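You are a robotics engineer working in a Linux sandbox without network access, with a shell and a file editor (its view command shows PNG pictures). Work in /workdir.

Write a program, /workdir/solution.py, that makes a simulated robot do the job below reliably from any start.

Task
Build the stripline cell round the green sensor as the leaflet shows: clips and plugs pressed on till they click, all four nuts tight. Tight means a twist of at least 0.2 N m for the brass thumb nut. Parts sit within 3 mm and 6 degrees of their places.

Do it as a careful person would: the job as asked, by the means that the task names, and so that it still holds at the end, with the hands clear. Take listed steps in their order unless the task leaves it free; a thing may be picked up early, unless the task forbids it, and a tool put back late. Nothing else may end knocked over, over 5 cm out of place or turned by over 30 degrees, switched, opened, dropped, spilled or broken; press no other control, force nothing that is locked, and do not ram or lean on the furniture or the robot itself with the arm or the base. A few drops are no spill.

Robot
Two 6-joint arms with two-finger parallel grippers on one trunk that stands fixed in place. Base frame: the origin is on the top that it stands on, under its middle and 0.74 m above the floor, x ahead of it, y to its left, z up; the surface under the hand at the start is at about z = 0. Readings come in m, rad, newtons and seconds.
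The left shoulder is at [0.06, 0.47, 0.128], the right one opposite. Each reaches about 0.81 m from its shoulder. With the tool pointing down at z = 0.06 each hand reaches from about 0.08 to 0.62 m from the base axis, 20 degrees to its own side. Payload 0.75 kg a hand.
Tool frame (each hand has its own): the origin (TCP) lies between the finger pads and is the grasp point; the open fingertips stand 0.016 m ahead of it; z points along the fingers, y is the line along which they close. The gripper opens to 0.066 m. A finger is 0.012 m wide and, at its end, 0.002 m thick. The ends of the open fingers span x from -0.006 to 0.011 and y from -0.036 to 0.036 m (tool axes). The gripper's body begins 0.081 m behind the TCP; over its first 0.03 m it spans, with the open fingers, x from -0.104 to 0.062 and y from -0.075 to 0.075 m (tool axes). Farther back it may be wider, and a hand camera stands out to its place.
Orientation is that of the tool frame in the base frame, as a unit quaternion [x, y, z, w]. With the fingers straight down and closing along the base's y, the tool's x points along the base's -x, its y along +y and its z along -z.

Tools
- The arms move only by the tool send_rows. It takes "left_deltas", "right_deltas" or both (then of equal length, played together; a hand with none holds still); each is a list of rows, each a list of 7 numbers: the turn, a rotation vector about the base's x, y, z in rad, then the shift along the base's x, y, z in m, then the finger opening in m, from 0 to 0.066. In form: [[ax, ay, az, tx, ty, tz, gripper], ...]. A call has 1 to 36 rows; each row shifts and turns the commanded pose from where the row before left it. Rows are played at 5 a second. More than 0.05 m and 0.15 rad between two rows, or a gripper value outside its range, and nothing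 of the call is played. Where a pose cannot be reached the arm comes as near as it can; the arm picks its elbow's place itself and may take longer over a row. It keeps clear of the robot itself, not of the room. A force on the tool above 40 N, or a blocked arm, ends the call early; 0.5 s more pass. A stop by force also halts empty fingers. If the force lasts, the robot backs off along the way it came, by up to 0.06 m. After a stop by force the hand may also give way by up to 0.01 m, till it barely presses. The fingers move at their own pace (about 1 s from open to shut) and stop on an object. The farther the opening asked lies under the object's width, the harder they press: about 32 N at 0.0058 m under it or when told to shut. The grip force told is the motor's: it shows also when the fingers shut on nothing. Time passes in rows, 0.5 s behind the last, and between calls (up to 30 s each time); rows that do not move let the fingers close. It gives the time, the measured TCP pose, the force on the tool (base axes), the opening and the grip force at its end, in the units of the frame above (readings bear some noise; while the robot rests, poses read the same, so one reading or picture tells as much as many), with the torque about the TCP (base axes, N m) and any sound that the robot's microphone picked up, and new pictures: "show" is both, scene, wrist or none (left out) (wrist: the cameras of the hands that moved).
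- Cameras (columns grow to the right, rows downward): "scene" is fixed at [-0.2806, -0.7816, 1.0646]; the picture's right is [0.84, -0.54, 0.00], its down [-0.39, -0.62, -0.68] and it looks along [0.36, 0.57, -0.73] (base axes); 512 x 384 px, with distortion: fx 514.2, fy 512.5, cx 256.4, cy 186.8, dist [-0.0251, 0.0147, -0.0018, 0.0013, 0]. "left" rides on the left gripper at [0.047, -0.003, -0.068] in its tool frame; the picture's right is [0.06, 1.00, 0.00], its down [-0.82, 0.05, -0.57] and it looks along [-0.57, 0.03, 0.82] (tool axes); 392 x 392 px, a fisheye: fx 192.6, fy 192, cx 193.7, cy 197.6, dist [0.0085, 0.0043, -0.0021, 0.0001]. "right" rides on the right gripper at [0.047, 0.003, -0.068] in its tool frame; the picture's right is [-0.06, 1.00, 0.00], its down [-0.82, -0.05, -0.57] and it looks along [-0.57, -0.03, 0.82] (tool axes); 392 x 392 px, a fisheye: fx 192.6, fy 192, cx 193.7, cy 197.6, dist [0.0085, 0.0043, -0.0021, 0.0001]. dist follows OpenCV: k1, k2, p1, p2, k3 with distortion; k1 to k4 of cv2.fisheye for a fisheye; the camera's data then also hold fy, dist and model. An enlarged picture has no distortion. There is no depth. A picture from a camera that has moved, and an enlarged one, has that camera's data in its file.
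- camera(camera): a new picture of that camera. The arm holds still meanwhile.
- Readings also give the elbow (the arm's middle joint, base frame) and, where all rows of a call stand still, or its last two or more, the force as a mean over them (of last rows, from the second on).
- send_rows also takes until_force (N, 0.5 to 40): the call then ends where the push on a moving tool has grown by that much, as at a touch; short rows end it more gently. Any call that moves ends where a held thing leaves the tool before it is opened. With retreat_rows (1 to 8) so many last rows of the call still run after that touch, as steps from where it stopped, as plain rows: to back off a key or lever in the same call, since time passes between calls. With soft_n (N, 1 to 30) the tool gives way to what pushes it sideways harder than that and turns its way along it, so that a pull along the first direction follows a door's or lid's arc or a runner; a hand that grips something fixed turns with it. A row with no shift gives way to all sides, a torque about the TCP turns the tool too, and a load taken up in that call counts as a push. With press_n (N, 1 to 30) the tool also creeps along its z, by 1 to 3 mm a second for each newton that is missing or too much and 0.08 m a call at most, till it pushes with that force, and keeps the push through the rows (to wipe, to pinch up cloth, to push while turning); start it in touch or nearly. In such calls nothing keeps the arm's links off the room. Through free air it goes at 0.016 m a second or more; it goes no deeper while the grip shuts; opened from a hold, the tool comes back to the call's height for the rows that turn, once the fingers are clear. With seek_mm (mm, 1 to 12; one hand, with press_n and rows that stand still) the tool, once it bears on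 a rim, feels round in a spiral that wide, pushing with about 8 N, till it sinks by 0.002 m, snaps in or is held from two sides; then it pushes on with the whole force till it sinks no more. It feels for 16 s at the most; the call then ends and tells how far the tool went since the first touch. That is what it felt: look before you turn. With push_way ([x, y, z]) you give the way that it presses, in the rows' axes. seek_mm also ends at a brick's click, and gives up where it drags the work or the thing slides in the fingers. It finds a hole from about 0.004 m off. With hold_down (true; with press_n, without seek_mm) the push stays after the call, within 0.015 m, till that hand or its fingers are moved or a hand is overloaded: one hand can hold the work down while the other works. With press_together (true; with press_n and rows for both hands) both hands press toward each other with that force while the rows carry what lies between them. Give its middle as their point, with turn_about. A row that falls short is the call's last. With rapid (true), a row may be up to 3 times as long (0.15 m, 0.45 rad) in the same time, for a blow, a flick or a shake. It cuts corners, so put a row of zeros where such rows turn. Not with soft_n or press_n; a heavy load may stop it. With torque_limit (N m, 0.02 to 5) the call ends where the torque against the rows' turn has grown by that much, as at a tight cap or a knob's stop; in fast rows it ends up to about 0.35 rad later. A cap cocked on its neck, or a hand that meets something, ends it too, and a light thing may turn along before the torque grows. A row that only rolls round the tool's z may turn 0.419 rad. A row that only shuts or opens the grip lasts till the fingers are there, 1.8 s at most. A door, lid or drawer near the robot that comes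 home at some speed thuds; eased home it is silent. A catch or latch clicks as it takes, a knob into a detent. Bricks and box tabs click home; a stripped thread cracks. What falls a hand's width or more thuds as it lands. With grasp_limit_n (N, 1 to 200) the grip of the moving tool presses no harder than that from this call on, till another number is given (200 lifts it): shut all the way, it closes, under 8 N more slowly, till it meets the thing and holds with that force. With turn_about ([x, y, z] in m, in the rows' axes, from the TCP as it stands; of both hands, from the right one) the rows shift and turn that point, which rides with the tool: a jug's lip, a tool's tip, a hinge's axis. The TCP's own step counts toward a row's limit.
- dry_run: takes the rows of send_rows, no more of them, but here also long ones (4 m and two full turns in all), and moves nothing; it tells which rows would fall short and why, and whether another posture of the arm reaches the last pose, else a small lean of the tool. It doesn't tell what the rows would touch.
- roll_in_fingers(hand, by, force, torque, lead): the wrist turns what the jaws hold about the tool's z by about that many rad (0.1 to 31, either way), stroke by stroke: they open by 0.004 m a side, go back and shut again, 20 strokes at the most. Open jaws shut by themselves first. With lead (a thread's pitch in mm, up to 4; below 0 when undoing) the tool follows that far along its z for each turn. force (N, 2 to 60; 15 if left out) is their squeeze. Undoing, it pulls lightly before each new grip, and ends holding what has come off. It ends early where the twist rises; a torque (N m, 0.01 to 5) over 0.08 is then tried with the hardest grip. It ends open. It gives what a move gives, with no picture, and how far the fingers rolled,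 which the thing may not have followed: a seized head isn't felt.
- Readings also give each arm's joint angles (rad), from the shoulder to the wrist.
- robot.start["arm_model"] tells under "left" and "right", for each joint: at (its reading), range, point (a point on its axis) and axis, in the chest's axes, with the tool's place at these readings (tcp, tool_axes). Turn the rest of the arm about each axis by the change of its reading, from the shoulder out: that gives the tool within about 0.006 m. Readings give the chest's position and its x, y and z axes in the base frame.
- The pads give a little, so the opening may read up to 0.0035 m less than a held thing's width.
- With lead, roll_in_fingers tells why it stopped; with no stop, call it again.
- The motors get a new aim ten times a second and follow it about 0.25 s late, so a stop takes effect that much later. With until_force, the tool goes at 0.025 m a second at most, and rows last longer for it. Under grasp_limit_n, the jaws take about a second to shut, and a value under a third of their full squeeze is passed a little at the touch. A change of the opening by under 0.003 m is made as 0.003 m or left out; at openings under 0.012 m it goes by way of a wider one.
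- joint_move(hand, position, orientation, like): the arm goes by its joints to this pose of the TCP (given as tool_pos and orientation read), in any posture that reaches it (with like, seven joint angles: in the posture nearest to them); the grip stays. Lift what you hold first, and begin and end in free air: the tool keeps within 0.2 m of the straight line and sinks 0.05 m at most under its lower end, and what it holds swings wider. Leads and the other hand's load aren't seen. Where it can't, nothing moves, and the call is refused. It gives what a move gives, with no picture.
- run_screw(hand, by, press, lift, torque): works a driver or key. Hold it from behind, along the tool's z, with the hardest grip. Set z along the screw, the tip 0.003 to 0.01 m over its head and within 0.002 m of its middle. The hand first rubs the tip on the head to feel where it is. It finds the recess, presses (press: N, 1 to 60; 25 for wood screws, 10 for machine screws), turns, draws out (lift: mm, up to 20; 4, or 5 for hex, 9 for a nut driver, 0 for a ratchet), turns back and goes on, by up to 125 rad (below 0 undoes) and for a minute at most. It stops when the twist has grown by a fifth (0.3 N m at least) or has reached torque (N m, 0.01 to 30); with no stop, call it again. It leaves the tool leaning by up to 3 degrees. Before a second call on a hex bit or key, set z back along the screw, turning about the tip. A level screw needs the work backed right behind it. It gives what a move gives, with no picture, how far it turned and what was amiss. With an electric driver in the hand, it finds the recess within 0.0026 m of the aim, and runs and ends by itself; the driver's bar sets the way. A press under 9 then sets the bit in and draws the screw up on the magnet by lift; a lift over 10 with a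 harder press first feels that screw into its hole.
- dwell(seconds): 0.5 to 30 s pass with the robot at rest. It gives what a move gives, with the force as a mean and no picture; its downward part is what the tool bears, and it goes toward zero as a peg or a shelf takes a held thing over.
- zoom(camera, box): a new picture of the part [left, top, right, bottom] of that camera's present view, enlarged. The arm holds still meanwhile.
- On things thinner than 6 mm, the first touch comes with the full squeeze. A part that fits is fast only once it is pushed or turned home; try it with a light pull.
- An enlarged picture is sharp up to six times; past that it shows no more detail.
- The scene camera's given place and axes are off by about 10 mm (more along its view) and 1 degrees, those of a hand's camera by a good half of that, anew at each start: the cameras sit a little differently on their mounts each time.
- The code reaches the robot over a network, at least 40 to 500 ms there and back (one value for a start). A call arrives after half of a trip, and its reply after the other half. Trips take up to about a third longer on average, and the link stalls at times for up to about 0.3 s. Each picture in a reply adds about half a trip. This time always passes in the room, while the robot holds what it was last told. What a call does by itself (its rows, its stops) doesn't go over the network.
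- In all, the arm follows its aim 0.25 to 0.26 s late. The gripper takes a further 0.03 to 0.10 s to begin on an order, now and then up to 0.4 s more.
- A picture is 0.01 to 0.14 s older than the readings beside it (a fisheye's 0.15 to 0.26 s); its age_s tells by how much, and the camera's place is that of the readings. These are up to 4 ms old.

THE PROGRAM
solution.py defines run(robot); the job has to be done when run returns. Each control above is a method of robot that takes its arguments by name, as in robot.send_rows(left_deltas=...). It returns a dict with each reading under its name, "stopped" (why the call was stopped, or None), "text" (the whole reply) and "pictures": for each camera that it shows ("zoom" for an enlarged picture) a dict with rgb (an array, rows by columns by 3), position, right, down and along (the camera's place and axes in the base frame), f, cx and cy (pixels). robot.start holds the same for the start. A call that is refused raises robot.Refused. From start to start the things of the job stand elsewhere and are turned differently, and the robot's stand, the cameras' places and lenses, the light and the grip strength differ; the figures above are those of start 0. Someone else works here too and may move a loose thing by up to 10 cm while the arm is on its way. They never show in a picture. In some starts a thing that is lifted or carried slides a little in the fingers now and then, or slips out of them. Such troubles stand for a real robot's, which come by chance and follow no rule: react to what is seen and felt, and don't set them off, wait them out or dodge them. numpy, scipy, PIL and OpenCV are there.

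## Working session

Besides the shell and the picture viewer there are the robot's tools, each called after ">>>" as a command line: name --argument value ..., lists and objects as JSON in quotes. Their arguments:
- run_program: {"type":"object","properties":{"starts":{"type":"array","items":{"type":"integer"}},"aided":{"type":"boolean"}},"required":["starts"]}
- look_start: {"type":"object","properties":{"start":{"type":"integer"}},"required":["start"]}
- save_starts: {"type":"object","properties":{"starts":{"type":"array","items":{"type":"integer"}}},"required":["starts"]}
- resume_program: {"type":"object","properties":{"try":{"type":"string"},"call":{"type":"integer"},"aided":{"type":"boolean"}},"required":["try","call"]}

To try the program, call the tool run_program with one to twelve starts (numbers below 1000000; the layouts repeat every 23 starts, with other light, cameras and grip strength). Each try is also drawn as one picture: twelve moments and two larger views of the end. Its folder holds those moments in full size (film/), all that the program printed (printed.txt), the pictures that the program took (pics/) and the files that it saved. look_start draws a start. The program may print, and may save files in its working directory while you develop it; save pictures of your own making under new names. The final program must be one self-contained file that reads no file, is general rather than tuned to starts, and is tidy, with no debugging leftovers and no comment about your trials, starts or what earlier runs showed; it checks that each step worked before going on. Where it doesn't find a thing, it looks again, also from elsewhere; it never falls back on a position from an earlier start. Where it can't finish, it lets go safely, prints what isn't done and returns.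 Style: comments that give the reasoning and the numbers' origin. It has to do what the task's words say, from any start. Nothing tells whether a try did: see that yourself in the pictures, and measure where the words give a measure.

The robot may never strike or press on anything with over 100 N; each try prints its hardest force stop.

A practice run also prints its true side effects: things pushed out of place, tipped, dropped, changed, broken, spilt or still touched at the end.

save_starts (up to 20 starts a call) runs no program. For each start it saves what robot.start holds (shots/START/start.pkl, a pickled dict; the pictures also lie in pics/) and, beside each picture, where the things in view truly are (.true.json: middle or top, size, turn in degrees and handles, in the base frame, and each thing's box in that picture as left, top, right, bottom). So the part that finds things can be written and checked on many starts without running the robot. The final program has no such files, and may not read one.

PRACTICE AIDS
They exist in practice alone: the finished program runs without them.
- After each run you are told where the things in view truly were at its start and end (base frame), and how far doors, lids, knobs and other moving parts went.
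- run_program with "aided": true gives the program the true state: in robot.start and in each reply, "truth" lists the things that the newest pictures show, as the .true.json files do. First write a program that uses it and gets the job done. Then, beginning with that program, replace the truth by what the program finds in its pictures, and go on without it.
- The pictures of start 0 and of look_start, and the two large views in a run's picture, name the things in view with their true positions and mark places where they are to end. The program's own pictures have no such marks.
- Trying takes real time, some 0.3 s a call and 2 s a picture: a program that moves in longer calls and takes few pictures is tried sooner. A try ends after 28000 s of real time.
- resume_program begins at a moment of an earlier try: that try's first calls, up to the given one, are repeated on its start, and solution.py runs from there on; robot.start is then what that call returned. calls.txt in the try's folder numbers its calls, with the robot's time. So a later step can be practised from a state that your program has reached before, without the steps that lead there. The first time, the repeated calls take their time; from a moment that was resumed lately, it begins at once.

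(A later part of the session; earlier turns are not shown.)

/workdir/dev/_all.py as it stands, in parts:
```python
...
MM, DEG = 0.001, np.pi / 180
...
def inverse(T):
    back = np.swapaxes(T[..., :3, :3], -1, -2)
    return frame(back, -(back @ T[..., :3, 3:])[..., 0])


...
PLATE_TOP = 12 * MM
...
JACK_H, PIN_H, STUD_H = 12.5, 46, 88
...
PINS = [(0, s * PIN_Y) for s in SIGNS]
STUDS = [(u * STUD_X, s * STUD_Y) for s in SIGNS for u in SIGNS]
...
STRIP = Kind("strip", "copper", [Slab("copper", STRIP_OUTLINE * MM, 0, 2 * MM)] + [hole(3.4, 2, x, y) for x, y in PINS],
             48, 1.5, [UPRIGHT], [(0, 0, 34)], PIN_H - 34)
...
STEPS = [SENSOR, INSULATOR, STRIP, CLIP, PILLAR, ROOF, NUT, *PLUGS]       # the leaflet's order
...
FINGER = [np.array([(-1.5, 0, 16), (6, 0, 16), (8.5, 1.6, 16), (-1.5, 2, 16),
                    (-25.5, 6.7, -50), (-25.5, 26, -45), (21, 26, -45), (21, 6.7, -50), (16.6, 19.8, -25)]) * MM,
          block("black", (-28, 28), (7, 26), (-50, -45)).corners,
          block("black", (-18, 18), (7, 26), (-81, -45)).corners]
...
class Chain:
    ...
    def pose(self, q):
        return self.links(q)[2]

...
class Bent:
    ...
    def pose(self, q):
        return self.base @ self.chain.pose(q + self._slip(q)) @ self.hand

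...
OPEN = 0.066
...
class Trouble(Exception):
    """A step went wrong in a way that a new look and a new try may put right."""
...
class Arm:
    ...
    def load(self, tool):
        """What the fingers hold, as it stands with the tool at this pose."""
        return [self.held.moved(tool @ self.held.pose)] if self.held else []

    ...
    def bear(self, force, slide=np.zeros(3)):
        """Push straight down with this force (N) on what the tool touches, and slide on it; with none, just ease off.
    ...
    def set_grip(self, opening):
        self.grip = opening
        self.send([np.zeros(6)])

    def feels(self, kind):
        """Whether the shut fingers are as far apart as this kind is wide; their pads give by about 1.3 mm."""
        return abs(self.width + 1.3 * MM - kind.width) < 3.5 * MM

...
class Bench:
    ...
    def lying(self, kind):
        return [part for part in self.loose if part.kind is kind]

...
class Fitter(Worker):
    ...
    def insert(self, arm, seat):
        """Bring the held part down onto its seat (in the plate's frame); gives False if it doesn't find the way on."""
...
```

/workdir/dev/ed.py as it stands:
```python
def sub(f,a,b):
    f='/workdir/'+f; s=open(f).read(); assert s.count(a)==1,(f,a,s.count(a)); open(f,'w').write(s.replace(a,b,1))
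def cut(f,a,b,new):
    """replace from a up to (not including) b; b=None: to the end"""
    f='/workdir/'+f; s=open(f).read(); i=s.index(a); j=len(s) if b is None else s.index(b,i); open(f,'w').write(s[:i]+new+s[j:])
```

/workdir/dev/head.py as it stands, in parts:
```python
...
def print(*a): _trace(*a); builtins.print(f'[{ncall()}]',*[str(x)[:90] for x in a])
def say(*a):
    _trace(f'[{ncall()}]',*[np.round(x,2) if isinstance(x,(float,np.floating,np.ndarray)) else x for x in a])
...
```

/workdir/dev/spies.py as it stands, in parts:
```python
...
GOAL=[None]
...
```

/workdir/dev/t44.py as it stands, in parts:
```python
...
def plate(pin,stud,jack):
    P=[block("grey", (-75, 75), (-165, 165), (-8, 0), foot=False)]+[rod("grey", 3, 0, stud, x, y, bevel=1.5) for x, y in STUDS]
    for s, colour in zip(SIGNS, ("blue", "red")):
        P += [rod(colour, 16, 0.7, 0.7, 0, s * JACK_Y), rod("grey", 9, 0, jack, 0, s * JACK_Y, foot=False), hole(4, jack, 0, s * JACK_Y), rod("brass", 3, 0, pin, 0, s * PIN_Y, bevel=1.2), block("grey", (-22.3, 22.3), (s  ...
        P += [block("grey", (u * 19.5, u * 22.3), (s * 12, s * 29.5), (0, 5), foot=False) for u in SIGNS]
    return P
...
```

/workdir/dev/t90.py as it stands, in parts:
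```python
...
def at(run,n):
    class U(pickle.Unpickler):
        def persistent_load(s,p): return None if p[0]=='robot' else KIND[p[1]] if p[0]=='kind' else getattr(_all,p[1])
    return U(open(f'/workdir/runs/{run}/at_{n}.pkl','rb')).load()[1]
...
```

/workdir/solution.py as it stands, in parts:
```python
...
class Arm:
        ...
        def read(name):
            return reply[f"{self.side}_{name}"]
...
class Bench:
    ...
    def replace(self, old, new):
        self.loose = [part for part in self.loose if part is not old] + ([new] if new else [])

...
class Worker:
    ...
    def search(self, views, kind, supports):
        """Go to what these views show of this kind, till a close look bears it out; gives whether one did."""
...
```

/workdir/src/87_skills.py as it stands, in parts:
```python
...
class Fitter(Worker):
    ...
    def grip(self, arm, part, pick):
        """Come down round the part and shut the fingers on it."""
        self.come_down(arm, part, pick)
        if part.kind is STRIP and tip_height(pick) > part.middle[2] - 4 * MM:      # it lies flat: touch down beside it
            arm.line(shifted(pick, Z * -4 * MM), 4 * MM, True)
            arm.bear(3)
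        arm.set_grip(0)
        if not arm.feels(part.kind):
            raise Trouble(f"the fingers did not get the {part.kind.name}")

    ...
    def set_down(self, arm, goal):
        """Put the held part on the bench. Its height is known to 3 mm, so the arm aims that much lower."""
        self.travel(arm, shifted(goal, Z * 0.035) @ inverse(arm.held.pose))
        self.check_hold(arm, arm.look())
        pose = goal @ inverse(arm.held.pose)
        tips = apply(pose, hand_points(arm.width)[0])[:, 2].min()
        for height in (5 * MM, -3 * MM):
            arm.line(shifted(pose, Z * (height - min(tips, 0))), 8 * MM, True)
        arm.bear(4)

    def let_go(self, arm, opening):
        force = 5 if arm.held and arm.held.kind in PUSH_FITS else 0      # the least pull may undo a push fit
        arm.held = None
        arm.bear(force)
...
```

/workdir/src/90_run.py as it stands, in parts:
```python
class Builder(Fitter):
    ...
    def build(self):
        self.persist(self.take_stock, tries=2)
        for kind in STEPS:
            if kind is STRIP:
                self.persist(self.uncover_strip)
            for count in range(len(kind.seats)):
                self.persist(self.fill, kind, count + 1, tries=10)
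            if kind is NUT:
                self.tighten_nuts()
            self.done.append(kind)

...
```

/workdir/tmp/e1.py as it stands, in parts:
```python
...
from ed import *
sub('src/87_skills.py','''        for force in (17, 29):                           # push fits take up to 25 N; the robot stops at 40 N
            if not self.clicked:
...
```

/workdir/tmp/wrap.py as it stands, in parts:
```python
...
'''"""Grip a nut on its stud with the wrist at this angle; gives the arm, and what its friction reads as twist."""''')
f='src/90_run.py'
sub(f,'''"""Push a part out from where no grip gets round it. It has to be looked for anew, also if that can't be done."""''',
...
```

View /workdir/tmp/m.png

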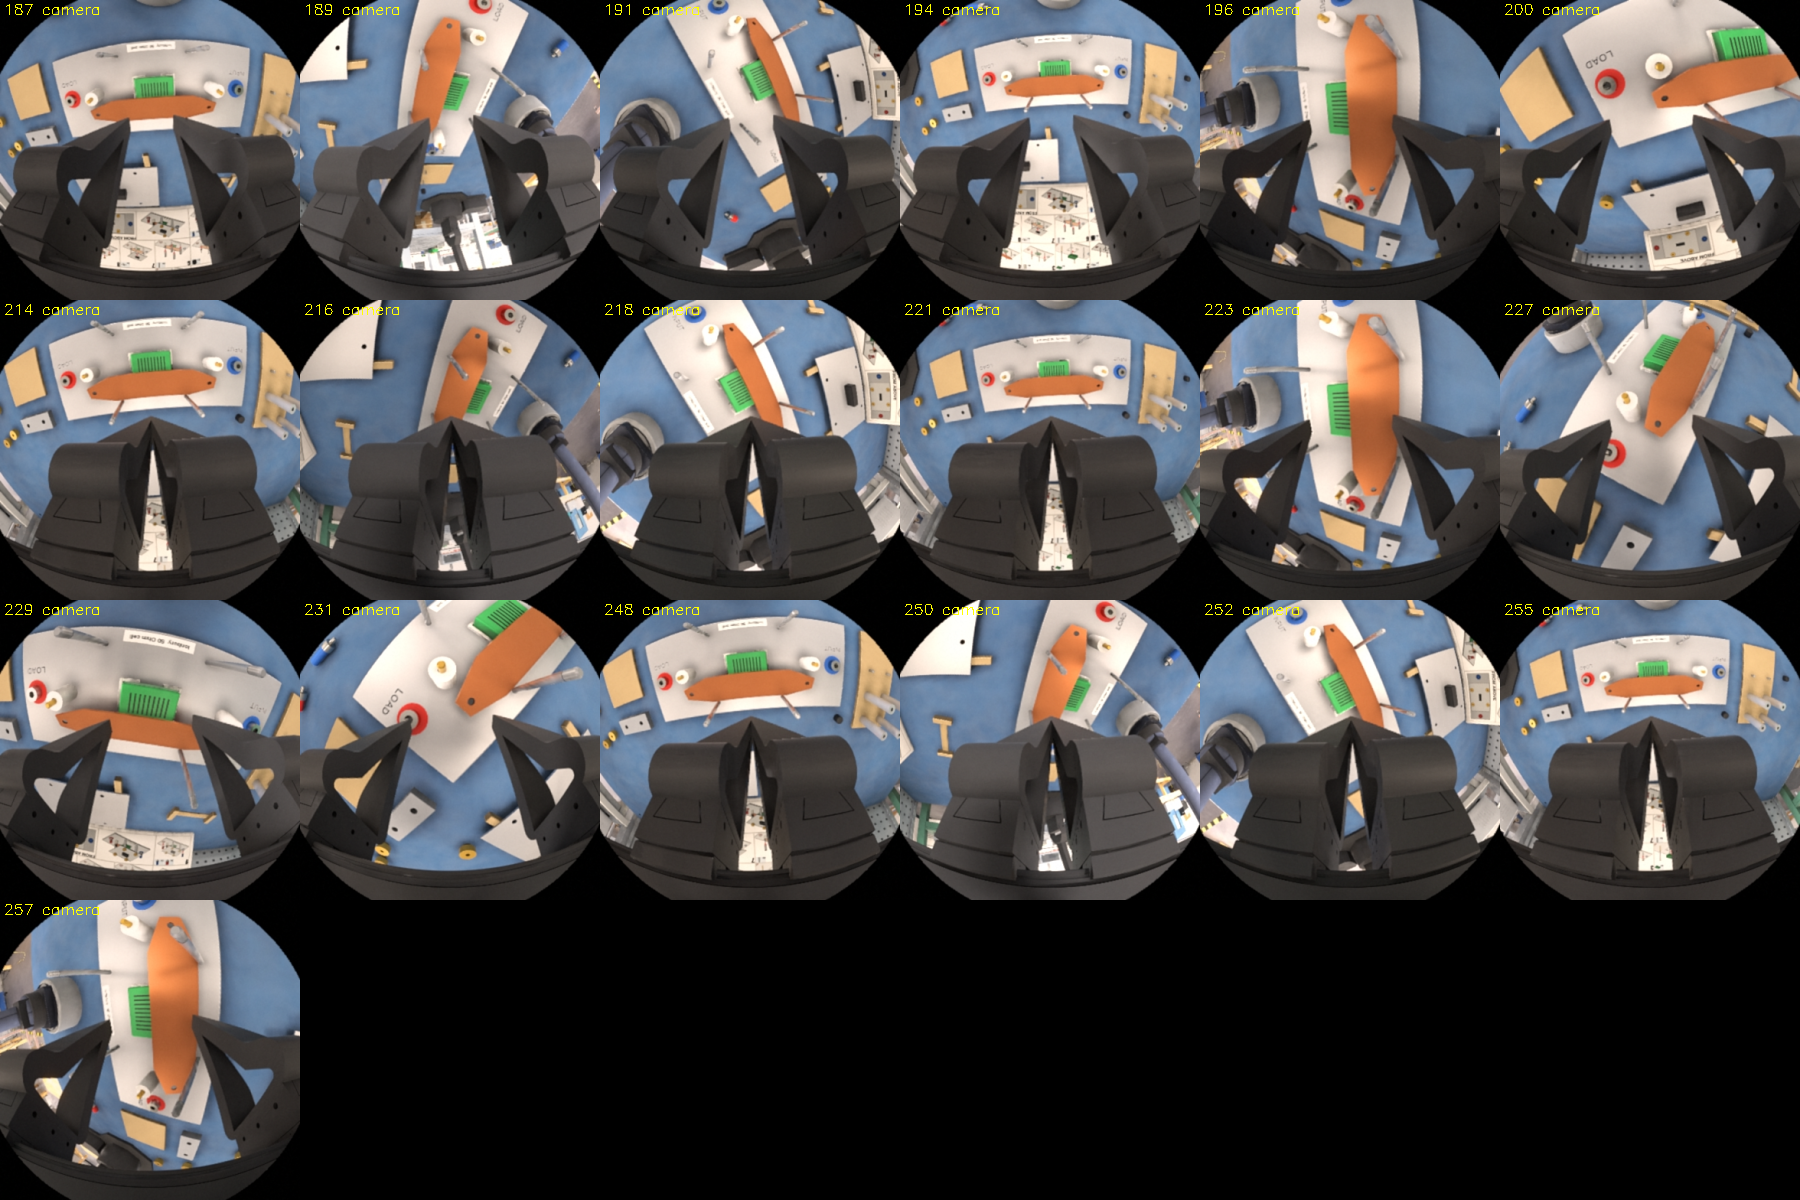

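```bash
cd /workdir && cat src/80_plan.py; ls runs/061_start110 | head -30
```

```text
# ---------------------------------------------------------------------------------------------
# Choosing grips and ways

PAD = np.array([3, 0, 11]) * MM                          # where the pads, which toe in, bear on a part
SPINS = frame(about(Z, np.arange(24) * 15 * DEG))
HALF_TURNS = SPINS[::12]
STEEPEST = 56 * DEG                                      # farther from upright, the hand's cameras meet the bench


def lean_of(T):
    return np.arccos(np.clip(-T[..., 2, 2], -1, 1))


def tip_height(T):
    return apply(T, FINGER[0])[:, 2].min()


def grip_on(kind, tilt):
    """The tool's pose in the part's frame: closing across it, and tilted about that line from above its top."""
    across = about(Z, 0 if kind.round else np.pi / 2)
    return frame(across @ about(Y, np.pi + tilt), Z * kind.hold) @ frame(p=-PAD)


def fingertips_at(point, leans):
    """Tool poses with the shut fingertips at this point, leaning by these angles (degrees) to all sides."""
    tips = frame(p=-FINGER[0][:2].mean(0))
    return np.concatenate([frame(p=point) @ SPINS @ frame(pointing(0, Y * lean * DEG)) @ tips for lean in leans])


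def squared(hold):
    """The pads centre a part and square it to themselves; only within their plane is its pose in the tool free."""
    return frame(swing(hold[:3, :3] @ np.round(hold[1, :3]), Y) @ hold[:3, :3], hold[:3, 3] * [1, 0, 1])


def spins_of(part):
    """The turns about its own axis that leave the part as it is, and the line across it level."""
    return SPINS if part.kind.round and part.rest is not LYING else HALF_TURNS


def opening_for(kind):
    return kind.width + 10 * MM                          # 5 mm a side: twice what sight and arm together are off by


def pose_costs(arm, poses, relief, opening, rise):
    """How awkward each tool pose is, coming down from `rise` above it (inf: it can't be done).

    Upright and in the open it costs next to nothing. A lean of 45 degrees adds about 1, and so do fingers that pass
    something by only 4 mm; a pose that has failed before adds 3. From 4 on, a detour is worth looking for.
    """
    q = arm.bent.solve(np.stack([poses, shifted(poses, Z * rise)]))
    room = arm.room(q).min(0)
    costs = np.full(len(poses), np.inf)
    chosen = np.flatnonzero((room > 0) & (lean_of(poses) < STEEPEST))
    chosen = chosen[relief.clears(arm.link_points(q[0, chosen]), 0.05, 0.04)]
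    slim, bulky = (apply(poses[chosen], points) for points in hand_points(opening))
    extra = (np.maximum(0.022 - arm.foot_room(q).min(0), 0) / 0.01) ** 2      # that room is known to about 10 mm
    for failed in arm.shunned:                           # a pose also counts for those below it
        extra += 3 * (norm(gap(poses, failed) / [0.02, 0.02, 0.08, 0.45, 0.45, 0.45], axis=-1) < 1)
    for aside, penalty in ((2, 2.0), (4, 0.8), (8, 0.25), (14, 0)):
        clear = relief.clears(slim, aside * MM, 1 * MM) & relief.clears(bulky, (aside + 6) * MM, (4 + aside) * MM)
        chosen, slim, bulky = chosen[clear], slim[clear], bulky[clear]
        costs[chosen] = penalty
    strain = 1.5 * (lean_of(poses) ** 2 + np.maximum(0.25 - room, 0))
    return costs + extra + strain + 0.1 * np.abs(q[0] - arm.q).max(1)


class Plan:
    """An arm takes the part, spun about its own axis by `spin`, with the tool at `grip`, and brings it to `goal`.

    That is a seat if the plan is `direct`, and else a place on the bench. A part that is swept, not carried,
    is pushed from behind, or with `drag` drawn along by its top.
    """

    def __init__(self, cost, arm, part, spin, grip, goal):
        self.cost, self.arm, self.part, self.spin, self.grip, self.goal = cost, arm, part, spin, grip, goal
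        self.direct, self.drag = True, False

    @property
    def start(self):
        return (self.part.levelled() if self.part.kind.round else self.part).pose @ self.spin

    @property
    def pick(self):
        return self.start @ self.grip


def cheapest(plans):
    return min(filter(None, plans), key=lambda plan: plan.cost, default=None)


def ways_to_take(arms, part, relief):
    """For each arm and tilt of the grip, the best way to take the part, as plans without a goal."""
    kind, ways = part.kind, []
    pose = (part.levelled() if kind.round else part).pose
    spins = spins_of(part)
    for tilt in (np.arange(-30, 31, 10) if kind.large else np.arange(-140, 141, 10)) * DEG:
        poses = pose @ spins @ grip_on(kind, tilt)
        if lean_of(poses).min() > STEEPEST:
            continue
        slim = apply(poses, hand_points(opening_for(kind))[0])
        if kind is STRIP:                                # off its rest, there is no reaching below its edges
            floor = np.minimum(relief.top(slim, 2 * MM), part.bottom) + 1.1 * MM
        else:
            floor = part.bottom + 2.2 * MM
        poses = shifted(poses, np.outer(np.maximum((floor - slim[..., 2]).max(1), 0), Z))
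        for arm in arms:
            costs = pose_costs(arm, poses, relief, opening_for(kind), 0.05)
            best = costs.argmin()
            if np.isfinite(costs[best]):
                ways.append(Plan(costs[best], arm, part, spins[best], inverse(pose @ spins[best]) @ poses[best], None))
    return sorted(ways, key=lambda way: way.cost)


def best_plan(ways, goals, relief, rise):
    """The best of these ways that also brings the part to one of the goals, or None."""
    best = None
    for way in ways:
        if best and way.cost > best.cost:
            break
        costs = way.cost + pose_costs(way.arm, goals @ way.grip, relief, opening_for(way.part.kind), rise)
        if costs.min() < (best.cost if best else np.inf):
            best = Plan(costs.min(), way.arm, way.part, way.spin, way.grip, goals[costs.argmin()])
    return best


def route(arm, goal, relief, load):
    """Joint angles that lead to the tool pose `goal`: straight up, across and straight down. None if there are none."""
    points = np.vstack([*hand_points(max(arm.grip, arm.width)), load])
    points = points[np.unique(points // 0.008, axis=0, return_index=True)[1]]

    tightest = min(-0.1, arm.room(arm.q) - 0.02)

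    def clear(q, margin):
        there = apply(arm.bent.pose(q), points)
        high = there[..., 2].min(-1) > 2.5 * margin      # over the parts that may not be where they were seen
        return high & (arm.room(q) > tightest) & relief.clears(there, margin, margin) \
            & relief.clears(arm.link_points(q), 0.04 + margin, 0.03 + margin)

    def ladder(T):
        q = arm.solve(shifted(T, np.outer(np.arange(12) * 0.02, Z)))
        return q[:1 + np.cumprod(arm.room(q[1:]) > 0).sum()]

    def detours(a, b):
        yield []
        middle = (a + b) / 2
        for radius, height in ((0.35, 0.2), (0.45, 0.2), (0.3, 0.26), (0.22, 0.18)):
            spot = arm.chain.shoulder * [1, 1, 0] + about(Z, middle[0] * arm.chain.senses[0]) @ [radius, 0, height]
            yield [np.r_[arm.solve(frame(pointing(0), spot))[:5], middle[5]]]

    up, down = ladder(arm.pose), ladder(goal)
    for margin in (0.024, 0.014, 0.008):                 # as wide as it can be had; the arm may hang 8 mm low
        free_up, free_down = (np.flatnonzero(clear(steps, margin)) for steps in (up, down))
        paths = []
        for higher in range(0, 9, 2) if len(free_up) and len(free_down) else ():
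            i, j = (free[min(higher, len(free) - 1)] for free in (free_up, free_down))
            paths += [(i, j, arm.joint_path([up[i], *via, down[j]])) for via in detours(up[i], down[j])]
        for i, j, across in sorted(paths, key=lambda path: path[0] + path[1] + len(path[2])):
            if clear(np.linspace(np.vstack([up[i], across[:-1]]), across, 3)[1:].reshape(-1, 6), margin).all():
                # The arm cuts corners, so it waits a row at each.
                return np.vstack([up[1:i + 1], up[i:i + 1][:i], across, down[:j + 1][::-1][:j and None]])
    return None
at_117.pkl
at_172.pkl
at_184.pkl
at_198.pkl
at_212.pkl
at_225.pkl
at_246.pkl
at_265.pkl
at_289.pkl
at_313.pkl
at_334.pkl
at_43.pkl
at_48.pkl
at_85.pkl
calls.txt
cp_insulator0.pkl
cp_insulator1.pkl
cp_sensor0.pkl
cp_strip0.pkl
film
film.png
log.pkl
pics
printed.txt
solution.py
trace.txt
```

```bash
cd /workdir && cat dev/t90.py | head -30; sed -n 1,200p dev/spies.py 2>/dev/null | head -150; ls dev | tr '\n' ' '
```

```text
import sys; sys.path.insert(0,'/workdir/dev')
from lib import *
import _all
def at(run,n):
    class U(pickle.Unpickler):
        def persistent_load(s,p): return None if p[0]=='robot' else KIND[p[1]] if p[0]=='kind' else getattr(_all,p[1])
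    return U(open(f'/workdir/runs/{run}/at_{n}.pkl','rb')).load()[1]
if __name__=='__main__':
  for n in (76,84,100,114):
    W=at('056_start93',n); p=W.bench.lying(SENSOR)[0]
    print(n,p.middle,p.pose[:3,:3].round(2).tolist(),'plate',W.plate.at)
    rel=W.bench.relief([p]); ways=ways_to_take(W.arms,p,rel)
    print(' ways',[(w.arm.side[0],round(w.cost,1),round(lean_of(w.pick)/DEG)) for w in ways])
    print(' plan',W.plan(p))
    s=W.sweep_plan(p); print(' sweep',s.arm.side,s.cost,s.drag,(s.goal-p.pose)[:3,3],'pick',s.pick[:3,3],s.pick[:3,2],s.pick[:3,0],'foot',s.arm.foot_room(s.arm.solve(s.pick)))
    a=s.arm; q=a.solve(s.pick); print(' q',q,'links',a.link_points(q)[[0,8,9,10]].round(3).tolist())
spy(Arm,'send',lambda r,a,*x,**k:tell(r) and 'torque grew' not in tell(r) and say('   ',tell(r)))
def post(r): return 'E' if r.rest is ON_END else 'L' if r.rest is LYING else 'I' if r.rest is INVERTED else 'U'
spy(Worker,'examine',lambda r,W,a,p,v=None:say('  seen',p.kind.name,a.side[0],*((mmdeg(gap(r.pose,p.pose))[:5].round(1),r.trust,post(r),r.bottom/MM) if r else ['NONE'])))
_ch=Fitter.check_hold
def ch(W,a,v):
    h=a.held.pose
    try: _ch(W,a,v)
    finally: say('  held',mmdeg(gap(a.held.pose,h)).round(1)[[0,1,2,4]],[round(float(a.held.trust),2)]*3,'w',a.width/MM)
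Fitter.check_hold=ch
FC=[0,0,0]; _fc=fit_camera
def fit_camera(*a):
    r=_fc(*a); FC.append(round(float(r[1]),2)); return r
_ta=Fitter.take_aim
def ta(W,a,*x):
    p=W.plate.pose; n=len(FC)
    try: _ta(W,a,*x)
    finally: say('  plate',mmdeg(gap(W.plate.pose,p))[[0,1,5]].round(1),np.array((FC[n:]+[0,0,0])[:3]),'trim',mmdeg(gap(a.pose,a.bent.pose(a.q))).round(1),FC[-1])
Fitter.take_aim=ta
GOAL=[None]
_ins=Fitter.insert
def ins(W,a,goal):
    GOAL[0]=W,goal
    try: return _ins(W,a,goal)
    finally: GOAL[0]=None
Fitter.insert=ins
def where(a): return mmdeg(gap(a.pose@a.held.pose,GOAL[0][0].plate.pose@GOAL[0][1])).round(1)[:3] if GOAL[0] is not None else ''
spy(Arm,'line',lambda r,a,T,step=0,touching=False:touching and GOAL[0] is not None and say('    at',where(a),a.force))
_bear=Arm.bear
def bear(a,f,*x):
    p=a.pose; _bear(a,f,*x)
    if f>5: say('    bear',f,mmdeg(gap(a.pose,p)).round(1)[:3],where(a),a.force)
Arm.bear=bear
TW=[]
spy(Arm,'roll',lambda r,a,ang,**k:(ang>0 and TW.append(('' if ang<0.1 else '*' if ang<1 else f'[{(a.pose[2,3]-.1075)/MM:.0f}]')+f'{100*a.twist:.0f}'+('' if r else 'STOP'))))
_screw=Fitter.screw
def screw(W,n):
    TW.clear(); t=n.turned
    try: return _screw(W,n)
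    finally: say('screw',n.at[:2],t,n.turned,' '.join(TW))
Fitter.screw=screw
spy(Worker,'follow_plate',lambda r,W,a,v:max(FC[-3:])<0.52 and say('  weak plate',FC[-3:]))
_take=Fitter.take
def take(W,p):
    say('take',p.part.kind.name,p.arm.side[0],'direct' if p.direct else f'to {p.goal[:2,3].round(2)}',p.cost,round(lean_of(p.pick)/DEG),round(lean_of(p.goal@p.grip)/DEG),p.part.middle.round(3).tolist()); _take(W,p)
Fitter.take=take
spy(Worker,'take_stock',lambda r,W:say('missing',[(k.name,W.bench.missing(k)) for k in STEPS if W.bench.missing(k)],'weak',[(p.kind.name,round(float(p.trust),2)) for p in W.bench.loose if p.trust<0.5]))
spy(Worker,'hunt',lambda r,W,k,s:say('hunt',k.name,[(p.middle.round(3).tolist(),post(p),round(float(p.trust),2)) for p in W.bench.lying(k)]))
_rec=Builder.recover
def rec(W): say('TROUBLE above'); _rec(W)
Builder.recover=rec
_fit=Builder.fit
def fit(W,k):
    checkpoint(W,f'{k.name.split()[0]}{len(k.seats)-len(W.bench.open_seats(k))}'); return _fit(W,k)
Builder.fit=fit
_run=run
def run(robot):
    try: _run(Rec(robot))
    finally: save_log()
spy(Fitter,'sweep',lambda r,W,p:say('sweep',p.part.kind.name,p.arm.side[0],p.part.middle.round(3).tolist(),(p.goal-p.part.pose)[:2,3]/MM,p.cost,round(lean_of(p.pick)/DEG),p.arm.force))
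_sa=Arm.settle_aim
def sa(a):
    p,aim=a.pose,a.aim; c=sys._getframe(1).f_code.co_name; _sa(a)
    if c=='command' or norm(gap(a.pose,p)[:3])>6*MM: say('resync',c,sys._getframe(3).f_code.co_name,a.side[0],mmdeg(gap(a.chain.pose(a.aim),a.chain.pose(aim))).round(0),'moved',mmdeg(gap(a.pose,p)).round(0))
Arm.settle_aim=sa
_all.py _res.py brief.py butter.py butter2.py cam0.py col1.py col2.py ctl1.py ctl2.py dimfit.py dims.py e1.py e2.py e3.py e4.py ed.py exp_head.py fing1.py fing2.py head.py kin1.py kin2.py lib.py lint.py m1.py m2.py m3.py m4.py m5.py mk.py noscrew.py platefit.py probe.py res.py s1.py short.py short1.py shw.py spies.py t1.py t10.py t11.py t12.py t13.py t14.py t15.py t16.py t17.py t18.py t19.py t2.py t20.py t21.py t22.py t23.py t24.py t25.py t26.py t27.py t28.py t29.py t3.py t30.py t31.py t32.py t33.py t34.py t35.py t36.py t37.py t38.py t39.py t4.py t40.py t41.py t42.py t43.py t44.py t45.py t46.py t47.py t48.py t49.py t5.py t50.py t51.py t52.py t53.py t54.py t55.py t56.py t57.py t58.py t59.py t6.py t60.py t7.py t8.py t9.py t90.py t91.py t92.py t93.py t94.py t95.py t96.py t97.py x0.py x1.py x2.py x3.py x4.py 
```

```bash
cd /workdir && cat > tmp/a1.py <<'EOF'
import sys; sys.path.insert(0,'/workdir/dev')
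from t90 import *
np.set_printoptions(precision=1,suppress=True,linewidth=160)
log=pickle.load(open('runs/061_start110/log.pkl','rb'))
print(type(log),len(log),type(log[0]))
e=log[260]
print([type(x) for x in e] if isinstance(e,(list,tuple)) else e.keys())
for n in (198,225,265,313):
    W=at('061_start110',n); ps=W.bench.lying(STRIP)
    print(n,'plate',W.plate.at*1e3,[ (inverse(W.plate.pose)@p.pose)[:3].round(3).tolist() for p in ps])
print(PINS,STUDS,STUD_H,PIN_H,PLATE_TOP)
print(FINGER[0]*1e3)
EOF
python tmp/a1.py; grep -n "def hand_points" -A22 src/*.py | cut -d- -f3- | head -40; grep -n "^FINGER" -B3 -A6 src/*.py | cut -c1-170
```

```text
<class 'list'> 351 <class 'tuple'>
[<class 'str'>, <class 'dict'>, <class 'dict'>]
198 plate [184.8 -17.   12. ] [[[0.956, -0.011, 0.294, 0.03], [0.006, 1.0, 0.019, -0.003], [-0.294, -0.017, 0.956, 0.011]]]
225 plate [184.8 -17.   12. ] [[[0.964, -0.01, 0.265, 0.03], [0.006, 1.0, 0.018, -0.001], [-0.265, -0.016, 0.964, 0.011]]]
265 plate [184.8 -17.   12. ] []
313 plate [184.8 -17.   12. ] []
[(0, 90), (0, -90)] [(56, 52), (-56, 52), (56, -52), (-56, -52)] 88 46 0.012
[[ -1.5   0.   16. ]
 [  6.    0.   16. ]
 [  8.5   1.6  16. ]
 [ -1.5   2.   16. ]
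 [-25.5   6.7 -50. ]
 [-25.5  26.  -45. ]
 [ 21.   26.  -45. ]
 [ 21.    6.7 -50. ]
 [ 16.6  19.8 -25. ]]
src/35_parts.py:127:def hand_points(opening):
    """Points on the fingers, and on the rest of the hand."""
    slim, bulky = (np.vstack([(points + Y * opening / 2) * [1, s, 1] for s in SIGNS])
                   for points in (FINGER_POINTS, CARRIAGE_POINTS))
    return slim, np.vstack([bulky, PALM_POINTS])


# The robot's own fixed parts: the camera mast, whose pole leans back, and the arms' feet.
FEET = [Body([rod("black", 105, 0, 15), rod("black", 68, 15, 170), block("black", (-200, 0), (-50, 50), (0, 70))],
             flat(0.06, s * 0.47)) for s in SIGNS]
MAST = [Body([rod("grey", 50, 0, 48), rod("black", 38, 48, 105)], frame()),
        Body([rod("black", 23, z, z + 25) for z in range(0, 400, 25)], frame(about(Y, -20 * DEG), [0, 0, 0.09]))]
STAND = MAST + FEET
# The bench ends 0.57 m to each side. Shelves stand right against it on the left, and low instruments on the right.
BENCH_ENDS = [Body([block("grey", (-300, 900), (s * 565, s * 700), (0, top))], frame())
              for s, top in zip(SIGNS, (700, 250))]

# The leaflet is an A3 sheet that leans back on a wedge; the bench's back wall stands just behind it.
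EASEL = [Convex("grey", [(x, y, z) for x, z in ((-0.006, 0), (0.15, 0), (0.135, 0.265)) for y in (-0.213, 0.213)])]
WALL = [block("grey", (160, 400), (-700, 700), (0, 700))]
LEAFLET_LEAN = frame(about(Y, -62.5 * DEG))
src/35_parts.py-101-PEG = [rod("grey", 3, 0, 28)]                            # what a pillar stands on in its rack
src/35_parts.py-102-
src/35_parts.py-103-# A finger's corners in the tool frame, with y counted from the tip of its pad: its end, its root and its carriage.
src/35_parts.py:104:FINGER = [np.array([(-1.5, 0, 16), (6, 0, 16), (8.5, 1.6, 16), (-1.5, 2, 16),
src/35_parts.py-105-                    (-25.5, 6.7, -50), (-25.5, 26, -45), (21, 26, -45), (21, 6.7, -50), (16.6, 19.8, -25)]) * MM,
src/35_parts.py-106-          block("black", (-28, 28), (7, 26), (-50, -45)).corners,
src/35_parts.py-107-          block("black", (-18, 18), (7, 26), (-81, -45)).corners]
src/35_parts.py-108-# The rest of the hand: its rail, its motor, and a camera on either side.
src/35_parts.py-109-PALM = [block("black", *sides) for sides in (((-22, 22), (-72, 72), (-103, -81)), ((-30, 30), (-20, 20), (-135, -100)),
src/35_parts.py-110-                                             ((-104, -55), (-21, 21), (-140, -100)), ((20, 62), (-8, 8), (-100, -81)),
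--
src/35_parts.py-119-            for corners in FINGER for s in SIGNS]
src/35_parts.py-120-
src/35_parts.py-121-
src/35_parts.py:122:FINGER_POINTS = surface([Convex("black", FINGER[0])], 5 * MM)
src/35_parts.py-123-CARRIAGE_POINTS = surface([Convex("black", corners) for corners in FINGER[1:]], 10 * MM)
src/35_parts.py-124-PALM_POINTS = surface(PALM, 10 * MM)
src/35_parts.py-125-
src/35_parts.py-126-
src/35_parts.py-127-def hand_points(opening):
src/35_parts.py-128-    """Points on the fingers, and on the rest of the hand."""
--
src/65_calib.py-5-
src/65_calib.py-6-# Edges of a finger that always stand against the bench (mm, tool axes, y from the pad): its tip, the back
src/65_calib.py-7-# of its pad and its outer front. Each has the number of samples and the side on which the finger lies.
src/65_calib.py:8:FINGER_EDGES = [((4.9, 0, 16), (0.5, 0, 16), 5, 1), ((-3.2, 0.5, 10.7), (-25.5, 6.7, -50), 20, 1),
src/65_calib.py-9-                ((8.8, 2.3, 14.5), (16.6, 19.8, -25), 16, -1)]
src/65_calib.py-10-
src/65_calib.py-11-
src/65_calib.py-12-def fit_mount(picture, told, width):
src/65_calib.py-13-    """The camera's true pose in the tool frame, from where the open fingers lie in its picture."""
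src/65_calib.py-14-    points, along, sides = [], [], []
```

```bash
cd /workdir && cat > tmp/a2.py <<'EOF'
import sys; sys.path.insert(0,'/workdir/dev')
from t90 import *
np.set_printoptions(precision=1,suppress=True,linewidth=160)
log=pickle.load(open('runs/061_start110/log.pkl','rb'))
for a,b,s in ((257,264,'right'),(277,288,'right'),(302,311,'left'),(325,333,'right')):
    print()
    for i in range(a,b):
        n,k,r=log[i]
        if n!='send_rows': print(i+1,n); continue
        R=Rotation.from_quat(r[s+'_orientation']).as_matrix()
        print(i+1,np.array(r[s+'_tool_pos'])*1e3,'z',(R[:,2]).round(2).tolist(),'y',R[:,1].round(2).tolist(),'w',round(r[s+'_gripper_width']*1e3,1),r[s+'_wrist_force'],len(k[s+'_deltas']),k[s+'_deltas'][-1][-1])
EOF
python tmp/a2.py; grep -l "left the tool" runs/0[3456]*/trace.txt | wc -l; ls -d runs/0[3456]* | wc -l; python - <<'EOF'
import glob,re,collections
c=collections.Counter();takes=collections.Counter()
for f in sorted(glob.glob('/workdir/runs/0[3456]*/trace.txt')):
    if 'butter' in open(f.replace('trace.txt','solution.py')).read().lower(): continue
    last=None
    for l in open(f):
        m=re.search(r'\] take (\w+)',l)
        if m: last=m.group(1); takes[last]+=1
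        if l.startswith('Trouble') and 'left the tool' in l:
            c[last]+=1
            if last=='strip': print(f[14:30],end=' ')
print(); print({k:(c[k],takes[k]) for k in takes})
EOF
```

```text
258 camera
259 [222.1 -33.4  75.8] z [-0.37, 0.11, -0.92] y [0.93, 0.02, -0.37] w 57.6 [5.6, 9.9, -1.8] 2 0.058
260 [223.1 -33.1  53.1] z [-0.36, 0.11, -0.93] y [0.93, 0.01, -0.36] w 57.6 [0.8, 1.4, 3.3] 4 0.058
261 [221.1 -33.5  38.7] z [-0.36, 0.11, -0.93] y [0.93, 0.01, -0.36] w 57.6 [1.3, -0.5, 6.3] 3 0.058
262 [221.3 -32.2  38.7] z [-0.36, 0.12, -0.92] y [0.93, 0.01, -0.37] w 57.3 [-0.7, -1.8, 8.5] 3 0.058
263 [221.4 -32.2  38.6] z [-0.36, 0.12, -0.92] y [0.93, 0.01, -0.37] w 57.0 [1.8, 2.3, 7.8] 4 0.058
264 [218.  -27.9  44.3] z [-0.36, 0.14, -0.92] y [0.93, 0.02, -0.36] w 0.0 [-2.1, -0.6, 9.2] 1 0.0

278 camera
279 [226.7 -22.5  79. ] z [-0.4, -0.23, -0.89] y [-0.91, 0.01, 0.41] w 58.2 [8.1, 16.5, 0.2] 2 0.058
280 [225.2 -23.4  56.9] z [-0.4, -0.22, -0.89] y [-0.91, -0.0, 0.41] w 58.2 [2.2, 2.8, 3.0] 4 0.058
281 [224.3 -24.6  42.9] z [-0.4, -0.22, -0.89] y [-0.91, -0.0, 0.41] w 57.9 [-1.5, -4.4, 6.5] 3 0.058
282 [224.4 -24.4  42.9] z [-0.4, -0.22, -0.89] y [-0.91, 0.0, 0.41] w 57.9 [-3.7, -10.4, 4.9] 2 0.058
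283 [225.4 -22.2  43.2] z [-0.4, -0.22, -0.89] y [-0.91, 0.0, 0.41] w 57.9 [-6.3, -13.9, 4.7] 2 0.058
284 [225.6 -22.1  43. ] z [-0.4, -0.22, -0.89] y [-0.91, 0.0, 0.41] w 57.3 [-1.0, -5.3, 13.4] 3 0.058
285 [225.8 -21.6  42.8] z [-0.4, -0.22, -0.89] y [-0.91, 0.0, 0.41] w 57.3 [2.8, 5.2, 10.3] 4 0.058
286 [227.2 -20.9  40.9] z [-0.4, -0.22, -0.89] y [-0.91, 0.0, 0.41] w 47.4 [1.8, 0.6, 6.7] 1 0.0
287 [227.5 -20.3  71.6] z [-0.4, -0.23, -0.89] y [-0.91, 0.0, 0.41] w 47.4 [-0.2, -0.3, -6.6] 6 0.0
288 [191.6 -19.2 152.6] z [-0.03, -0.21, -0.98] y [-1.0, 0.0, 0.03] w 0.0 [0.2, -2.6, -1.5] 14 0.0

303 camera
304 [216.1 -20.4  78.7] z [-0.28, -0.23, -0.93] y [0.96, 0.03, -0.29] w 58.2 [6.5, -11.8, -0.4] 3 0.058
305 [213.1 -18.6  55.8] z [-0.27, -0.23, -0.94] y [0.96, 0.03, -0.28] w 58.2 [1.2, -2.1, 3.1] 4 0.058
306 [212.3 -17.   39.9] z [-0.27, -0.22, -0.94] y [0.96, 0.03, -0.29] w 57.9 [1.7, -0.2, 9.2] 3 0.058
307 [212.7 -18.2  40. ] z [-0.27, -0.23, -0.93] y [0.96, 0.03, -0.29] w 58.2 [-3.0, 6.2, 5.9] 2 0.058
308 [213.6 -20.3  40.1] z [-0.27, -0.23, -0.93] y [0.96, 0.03, -0.29] w 57.9 [-5.2, 10.7, 5.9] 2 0.058
309 [213.9 -21.6  39.9] z [-0.27, -0.24, -0.93] y [0.96, 0.03, -0.28] w 57.6 [2.2, -0.4, 13.2] 3 0.058
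310 [214.  -21.4  39.9] z [-0.27, -0.24, -0.93] y [0.96, 0.02, -0.29] w 57.6 [2.8, -3.9, 10.5] 4 0.058
311 [209.1 -25.1  52.8] z [-0.27, -0.26, -0.93] y [0.96, 0.01, -0.29] w 19.2 [-3.0, 5.6, 18.2] 1 0.0

326 camera
327 [226.8 -21.7  51.7] z [-0.4, -0.23, -0.89] y [-0.91, 0.02, 0.4] w 57.6 [7.9, 15.4, -1.4] 5 0.058
328 [223.6 -21.1  54.6] z [-0.4, -0.23, -0.89] y [-0.91, 0.01, 0.41] w 57.6 [-1.1, -1.5, -3.9] 2 0.058
329 [224.7 -18.9  54.8] z [-0.4, -0.22, -0.89] y [-0.91, 0.0, 0.4] w 57.6 [-1.3, -0.9, -2.4] 2 0.058
330 [224.2 -17.9  42.7] z [-0.4, -0.22, -0.89] y [-0.91, 0.0, 0.4] w 57.6 [-1.5, 0.1, 2.9] 3 0.058
331 [224.5 -18.   42.5] z [-0.4, -0.22, -0.89] y [-0.91, 0.0, 0.41] w 57.0 [0.6, 3.3, 8.2] 3 0.058
332 [224.5 -17.9  42.5] z [-0.4, -0.22, -0.89] y [-0.91, 0.0, 0.4] w 57.0 [1.8, 2.8, 6.6] 4 0.058
333 [222.4 -14.9  46.9] z [-0.39, -0.21, -0.9] y [-0.92, -0.0, 0.4] w 0.0 [-2.3, -5.5, 5.7] 1 0.0
16
84
050_start15/trac 061_start110/tra 061_start110/tra 061_start143/tra 
{'sensor': (2, 74), 'insulator': (0, 119), 'strip': (4, 64), 'clip': (0, 89), 'pillar': (2, 156), 'roof': (2, 53), 'nut': (5, 151), 'blue': (2, 67), 'red': (4, 50)}
```

```bash
cd /workdir && cat dev/short.py dev/short1.py dev/res.py dev/butter.py dev/butter2.py dev/mk.py | cut -c1-200
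```

```text
del STEPS[3:]
del STEPS[1:]
# python dev/res.py RUN CPNAME [extra dev files]: builds a solution.py that goes on from that checkpoint; prints the call to resume at
import sys,os,re,subprocess
run,name=sys.argv[1:3]
call=name if name.isdigit() else [re.match(r'\[(\d+)\]',l)[1] for l in open(f'/workdir/runs/{run}/trace.txt') if f'] CP {name} ' in l][-1]
open('/workdir/dev/_res.py','w').write(f'''
def run(robot):
    R=Rec(robot)
    try:
        W=restore(R,'/workdir/runs/{run}/{"at" if name.isdigit() else "cp"}_{name}.pkl')
        del STEPS[:len(W.done)]; W.done=[]; type(W).take_stock=lambda s:None
        try: W.build(); print('The cell is built.')
        except W.troubles: print('Not done')
        W.clear_off()
    finally: save_log()
''')
subprocess.run(['python','dev/mk.py','spies',*sys.argv[3:],'_res']); print(run,call)
# stress test: the first carry of some parts is cut short and the fingers open
import random
RND=random.Random(); DROPPED=set()
_follow=Arm.follow
def follow(a,path,rest=1,touching=False):
    key=a.held and (a.held.kind.name,FITS[0])
    if a.held and len(path)>9 and key not in DROPPED and not touching:
        DROPPED.add(key)
        if RND.random()<DROP_RATE:
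            _follow(a,path[:RND.randint(2,len(path))],0)
            say('DROP',a.held.kind.name,(a.pose@a.held.pose)[:3,3].round(3).tolist())
            a.set_grip(min(a.width+0.008,OPEN)); a.set_grip(0)
            raise Trouble('dropped')
    return _follow(a,path,rest,touching)
Arm.follow=follow
FITS=[0]; DROP_RATE=0.6
_fill=Builder.fill
def fill(W,k,n): FITS[0]=n; return _fill(W,k,n)
Builder.fill=fill
# stress test: drop the strip and the roof once (others now and then); end after the roof
import random
RND=random.Random(); DROPPED=set()
_follow=Arm.follow
def follow(a,path,rest=1,touching=False):
    key=a.held and (a.held.kind.name,FITS[0])
    if a.held and len(path)>9 and key not in DROPPED and not touching:
        DROPPED.add(key)
        if RND.random()<(1 if a.held.kind.large else 0.15):
            _follow(a,path[:RND.randint(2,len(path))],0)
            say('DROP',a.held.kind.name,(a.pose@a.held.pose)[:3,3].round(3).tolist())
            a.set_grip(min(a.width+0.008,OPEN)); a.set_grip(0)
            raise Trouble('dropped')
    return _follow(a,path,rest,touching)
Arm.follow=follow
FITS=[0]
_fill=Builder.fill
def fill(W,k,n): FITS[0]=n; return _fill(W,k,n)
Builder.fill=fill
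del STEPS[6:]
import glob,sys
src=''.join(open(f).read() for f in sorted(glob.glob('/workdir/src/*.py')))
if len(sys.argv)>1:
    src+=open('/workdir/dev/head.py').read()+''.join(open(f'/workdir/dev/{n}.py').read() for n in sys.argv[1:])
open('/workdir/solution.py','w').write(src); compile(src,'s','exec'); print(len(src.splitlines()),'lines')
```

```bash
cd /workdir && cat > tmp/e2.py <<'EOF'
import sys; sys.path.insert(0,'dev')
from ed import *
sub('src/87_skills.py','''            arm.bear(3)
        arm.set_grip(0)
        if not arm.feels(part.kind):''','''            arm.bear(4)
            while arm.grip > STRIP.width:                # by degrees: on a slant, a fast finger rides over the low edge
                arm.set_grip(arm.grip - 3.1 * MM)
        arm.set_grip(0)
        if not arm.feels(part.kind):''')
sub('src/90_run.py','count + 1, tries=10)','count + 1, tries=14)')
EOF
python tmp/e2.py; cat > dev/butter3.py <<'EOF'
# stress test: drop the strip once over the plate; end after the strip
import random
RND=random.Random(); DROPPED=[]
_follow=Arm.follow
def follow(a,path,rest=1,touching=False):
    if a.held and a.held.kind is STRIP and len(path)>6 and not DROPPED and not touching and GOAL[0] is not None:
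        DROPPED.append(1)
        W=GOAL[0][0]
        mids=np.array([(inverse(W.plate.pose)@a.bent.pose(q)@a.held.pose)[:3,3] for q in path])
        over=np.flatnonzero((np.abs(mids[:,0])<0.06)&(np.abs(mids[:,1])<0.12))
        n=RND.choice(list(over[:max(1,len(over)*2//3)]))+1
        _follow(a,path[:n],0)
        say('DROP',(inverse(W.plate.pose)@a.pose@a.held.pose)[:3,3].round(3).tolist())
        a.set_grip(min(a.width+0.008,OPEN)); a.set_grip(0)
        raise Trouble('dropped')
    return _follow(a,path,rest,touching)
Arm.follow=follow
del STEPS[3:]
EOF
python dev/res.py 061_start110 184 short
```

```text
2684 lines
061_start110 184
```

>>> resume_program --try "061_start110" --call 184

```text
start 110: the program ran to its end; ended at 530 s after 106 calls; force stops 0; side effects: none; picture: runs/062_start110/film.png
truly, at the start (base frame, m): pillar middle [0.286, 0.265, 0.044], turned -179.0 degrees; pillar middle [0.287, 0.213, 0.044], turned -179.0 degrees; pillar middle [0.234, 0.264, 0.044], turned -179.0 degrees; pillar middle [0.236, 0.212, 0.044], turned -179.0 degrees; white insulator middle [0.085, 0.352, 0.017], turned 113.0 degrees; white insulator middle [0.32, 0.318, 0.017], turned 24.0 degrees; green sensor middle [0.391, -0.333, 0.009], turned 9.0 degrees; copper strip middle [0.411, 0.121, 0.013], turned -99.0 degrees; cell roof middle [0.413, -0.124, 0.026], turned 90.0 degrees; brass thumb nut middle [0.281, -0.415, 0.009], turned -180.0 degrees; brass thumb nut middle [0.187, -0.397, 0.009], turned 40.0 degrees; brass thumb nut middle [0.262, -0.365, 0.009], turned -55.0 degrees; brass thumb nut middle [0.357, -0.262, 0.009], turned 53.0 degrees; contact clip middle [0.288, 0.148, 0.008], turned -80.0 degrees; contact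 clip middle [0.171, 0.337, 0.008], turned -79.0 degrees; blue attenuator middle [0.012, -0.166, 0.009], turned -113.0 degrees
truly, at the end (base frame, m): pillar middle [0.286, 0.265, 0.044], turned -179.0 degrees; pillar middle [0.287, 0.213, 0.044], turned -179.0 degrees; pillar middle [0.234, 0.264, 0.044], turned -179.0 degrees; pillar middle [0.236, 0.212, 0.044], turned -179.0 degrees; white insulator middle [0.185, -0.11, 0.029], turned -163.0 degrees; copper strip middle [0.185, -0.02, 0.047], turned -90.0 degrees; cell roof middle [0.393, -0.348, 0.014], turned 29.0 degrees; brass thumb nut middle [0.281, -0.415, 0.009], turned -180.0 degrees; brass thumb nut middle [0.187, -0.397, 0.009], turned 40.0 degrees; brass thumb nut middle [0.262, -0.365, 0.009], turned -55.0 degrees; brass thumb nut middle [0.357, -0.262, 0.009], turned 53.0 degrees; contact clip middle [0.288, 0.148, 0.008], turned -80.0 degrees; contact clip middle [0.171, 0.337, 0.008], turned -79.0 degrees; blue attenuator middle [0.012, -0.166, 0.009], turned -113.0 degrees; red load middle [0.009, -0.247, 0.009], turned -81.0 degrees; coaxial plug holder middle [0.25, -0.27, 0.007], turned -90.0 degrees
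[236] Trouble: the strip lies where it can't be taken
[253] Trouble: the strip lay where it couldn't be taken
[288] The cell is built.
```

```bash
cd /workdir && cut -c1-150 runs/062_start110/trace.txt | head -40; python dev/mk.py spies butter3
```

```text
[187]   seen roof r [ 1.1 -0.5  0.3 -0.2  0.4] 0.78 U 13.76
[187] take roof r to [ 0.4  -0.34] 0.4 10 10 [0.416, -0.116, 0.027]
[197]   held [0.3 0.  0.4 0. ] [0.75, 0.75, 0.75] w 17.6
[203] CP strip0 369 234
[234]   seen strip r [ 0.1 -1.1 -0.2  1.1 -0.8] 0.75 U 10.4
[234] hunt strip [([0.215, -0.021, 0.022], 'U', 0.75)]
[236]   seen strip r [ 0.1  0.8  1.7 -0.8 -9.8] 0.72 U 15.95
Trouble: the strip lies where it can't be taken
[236] TROUBLE above
[238] CP strip0 435 286
[240]   seen strip r [ 0.6  1.4 -0.3  1.   9.5] 0.77 U 11.7
[242]   seen strip r [ 0.5 -2.9 -1.5 -0.4  0.3] 0.69 U 10.44
[253] sweep strip r [0.216, -0.022, 0.022] [17.99  0.54] 1.03 0 [-0.5 -0.5 -4.3]
Trouble: the strip lay where it couldn't be taken
[253] TROUBLE above
[255] CP strip0 466 318
[264]   seen strip r [-0.3 -0.6 -1.7  0.4 -1. ] 0.77 U 10.76
[264] hunt strip [([0.215, -0.018, 0.023], 'U', 0.77)]
[266]   seen strip r [ 0.4  1.1  1.2 -0.7 -6.4] 0.74 U 14.81
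[266] take strip r direct 3.17 22 10 [0.215, -0.017, 0.024]
[279]   held [-0.2 -0.8 -0.5 -0.4] [0.72, 0.72, 0.72] w 46.7
[280]   plate [ 0.4 -0.4 -0.1] [0.8 0.8 0.8] trim [ 0.2 -0.1  0.3  0.1  0.1  0. ] 0.0
[282]     at [ 0.1 -0.1  9.3] [1.3 2.  1.9]
[283]     bear 7 [-0.4 -0.3 -4.8] [-0.3 -0.4  4.5] [1.8 8.  3.6]
[284]     at [0.  0.3 0.8] [ 1.4  1.7 10.5]
[288]   seen strip r [-0.4  0.7  0.9  0.1 -0.9] 0.78 U 46.46
The cell is built.
[290] resync command go r [ 4.  1. -1. -0.  1. -0.] moved [-0.  0. -1.  0. -0. -0.]
2691 lines
```

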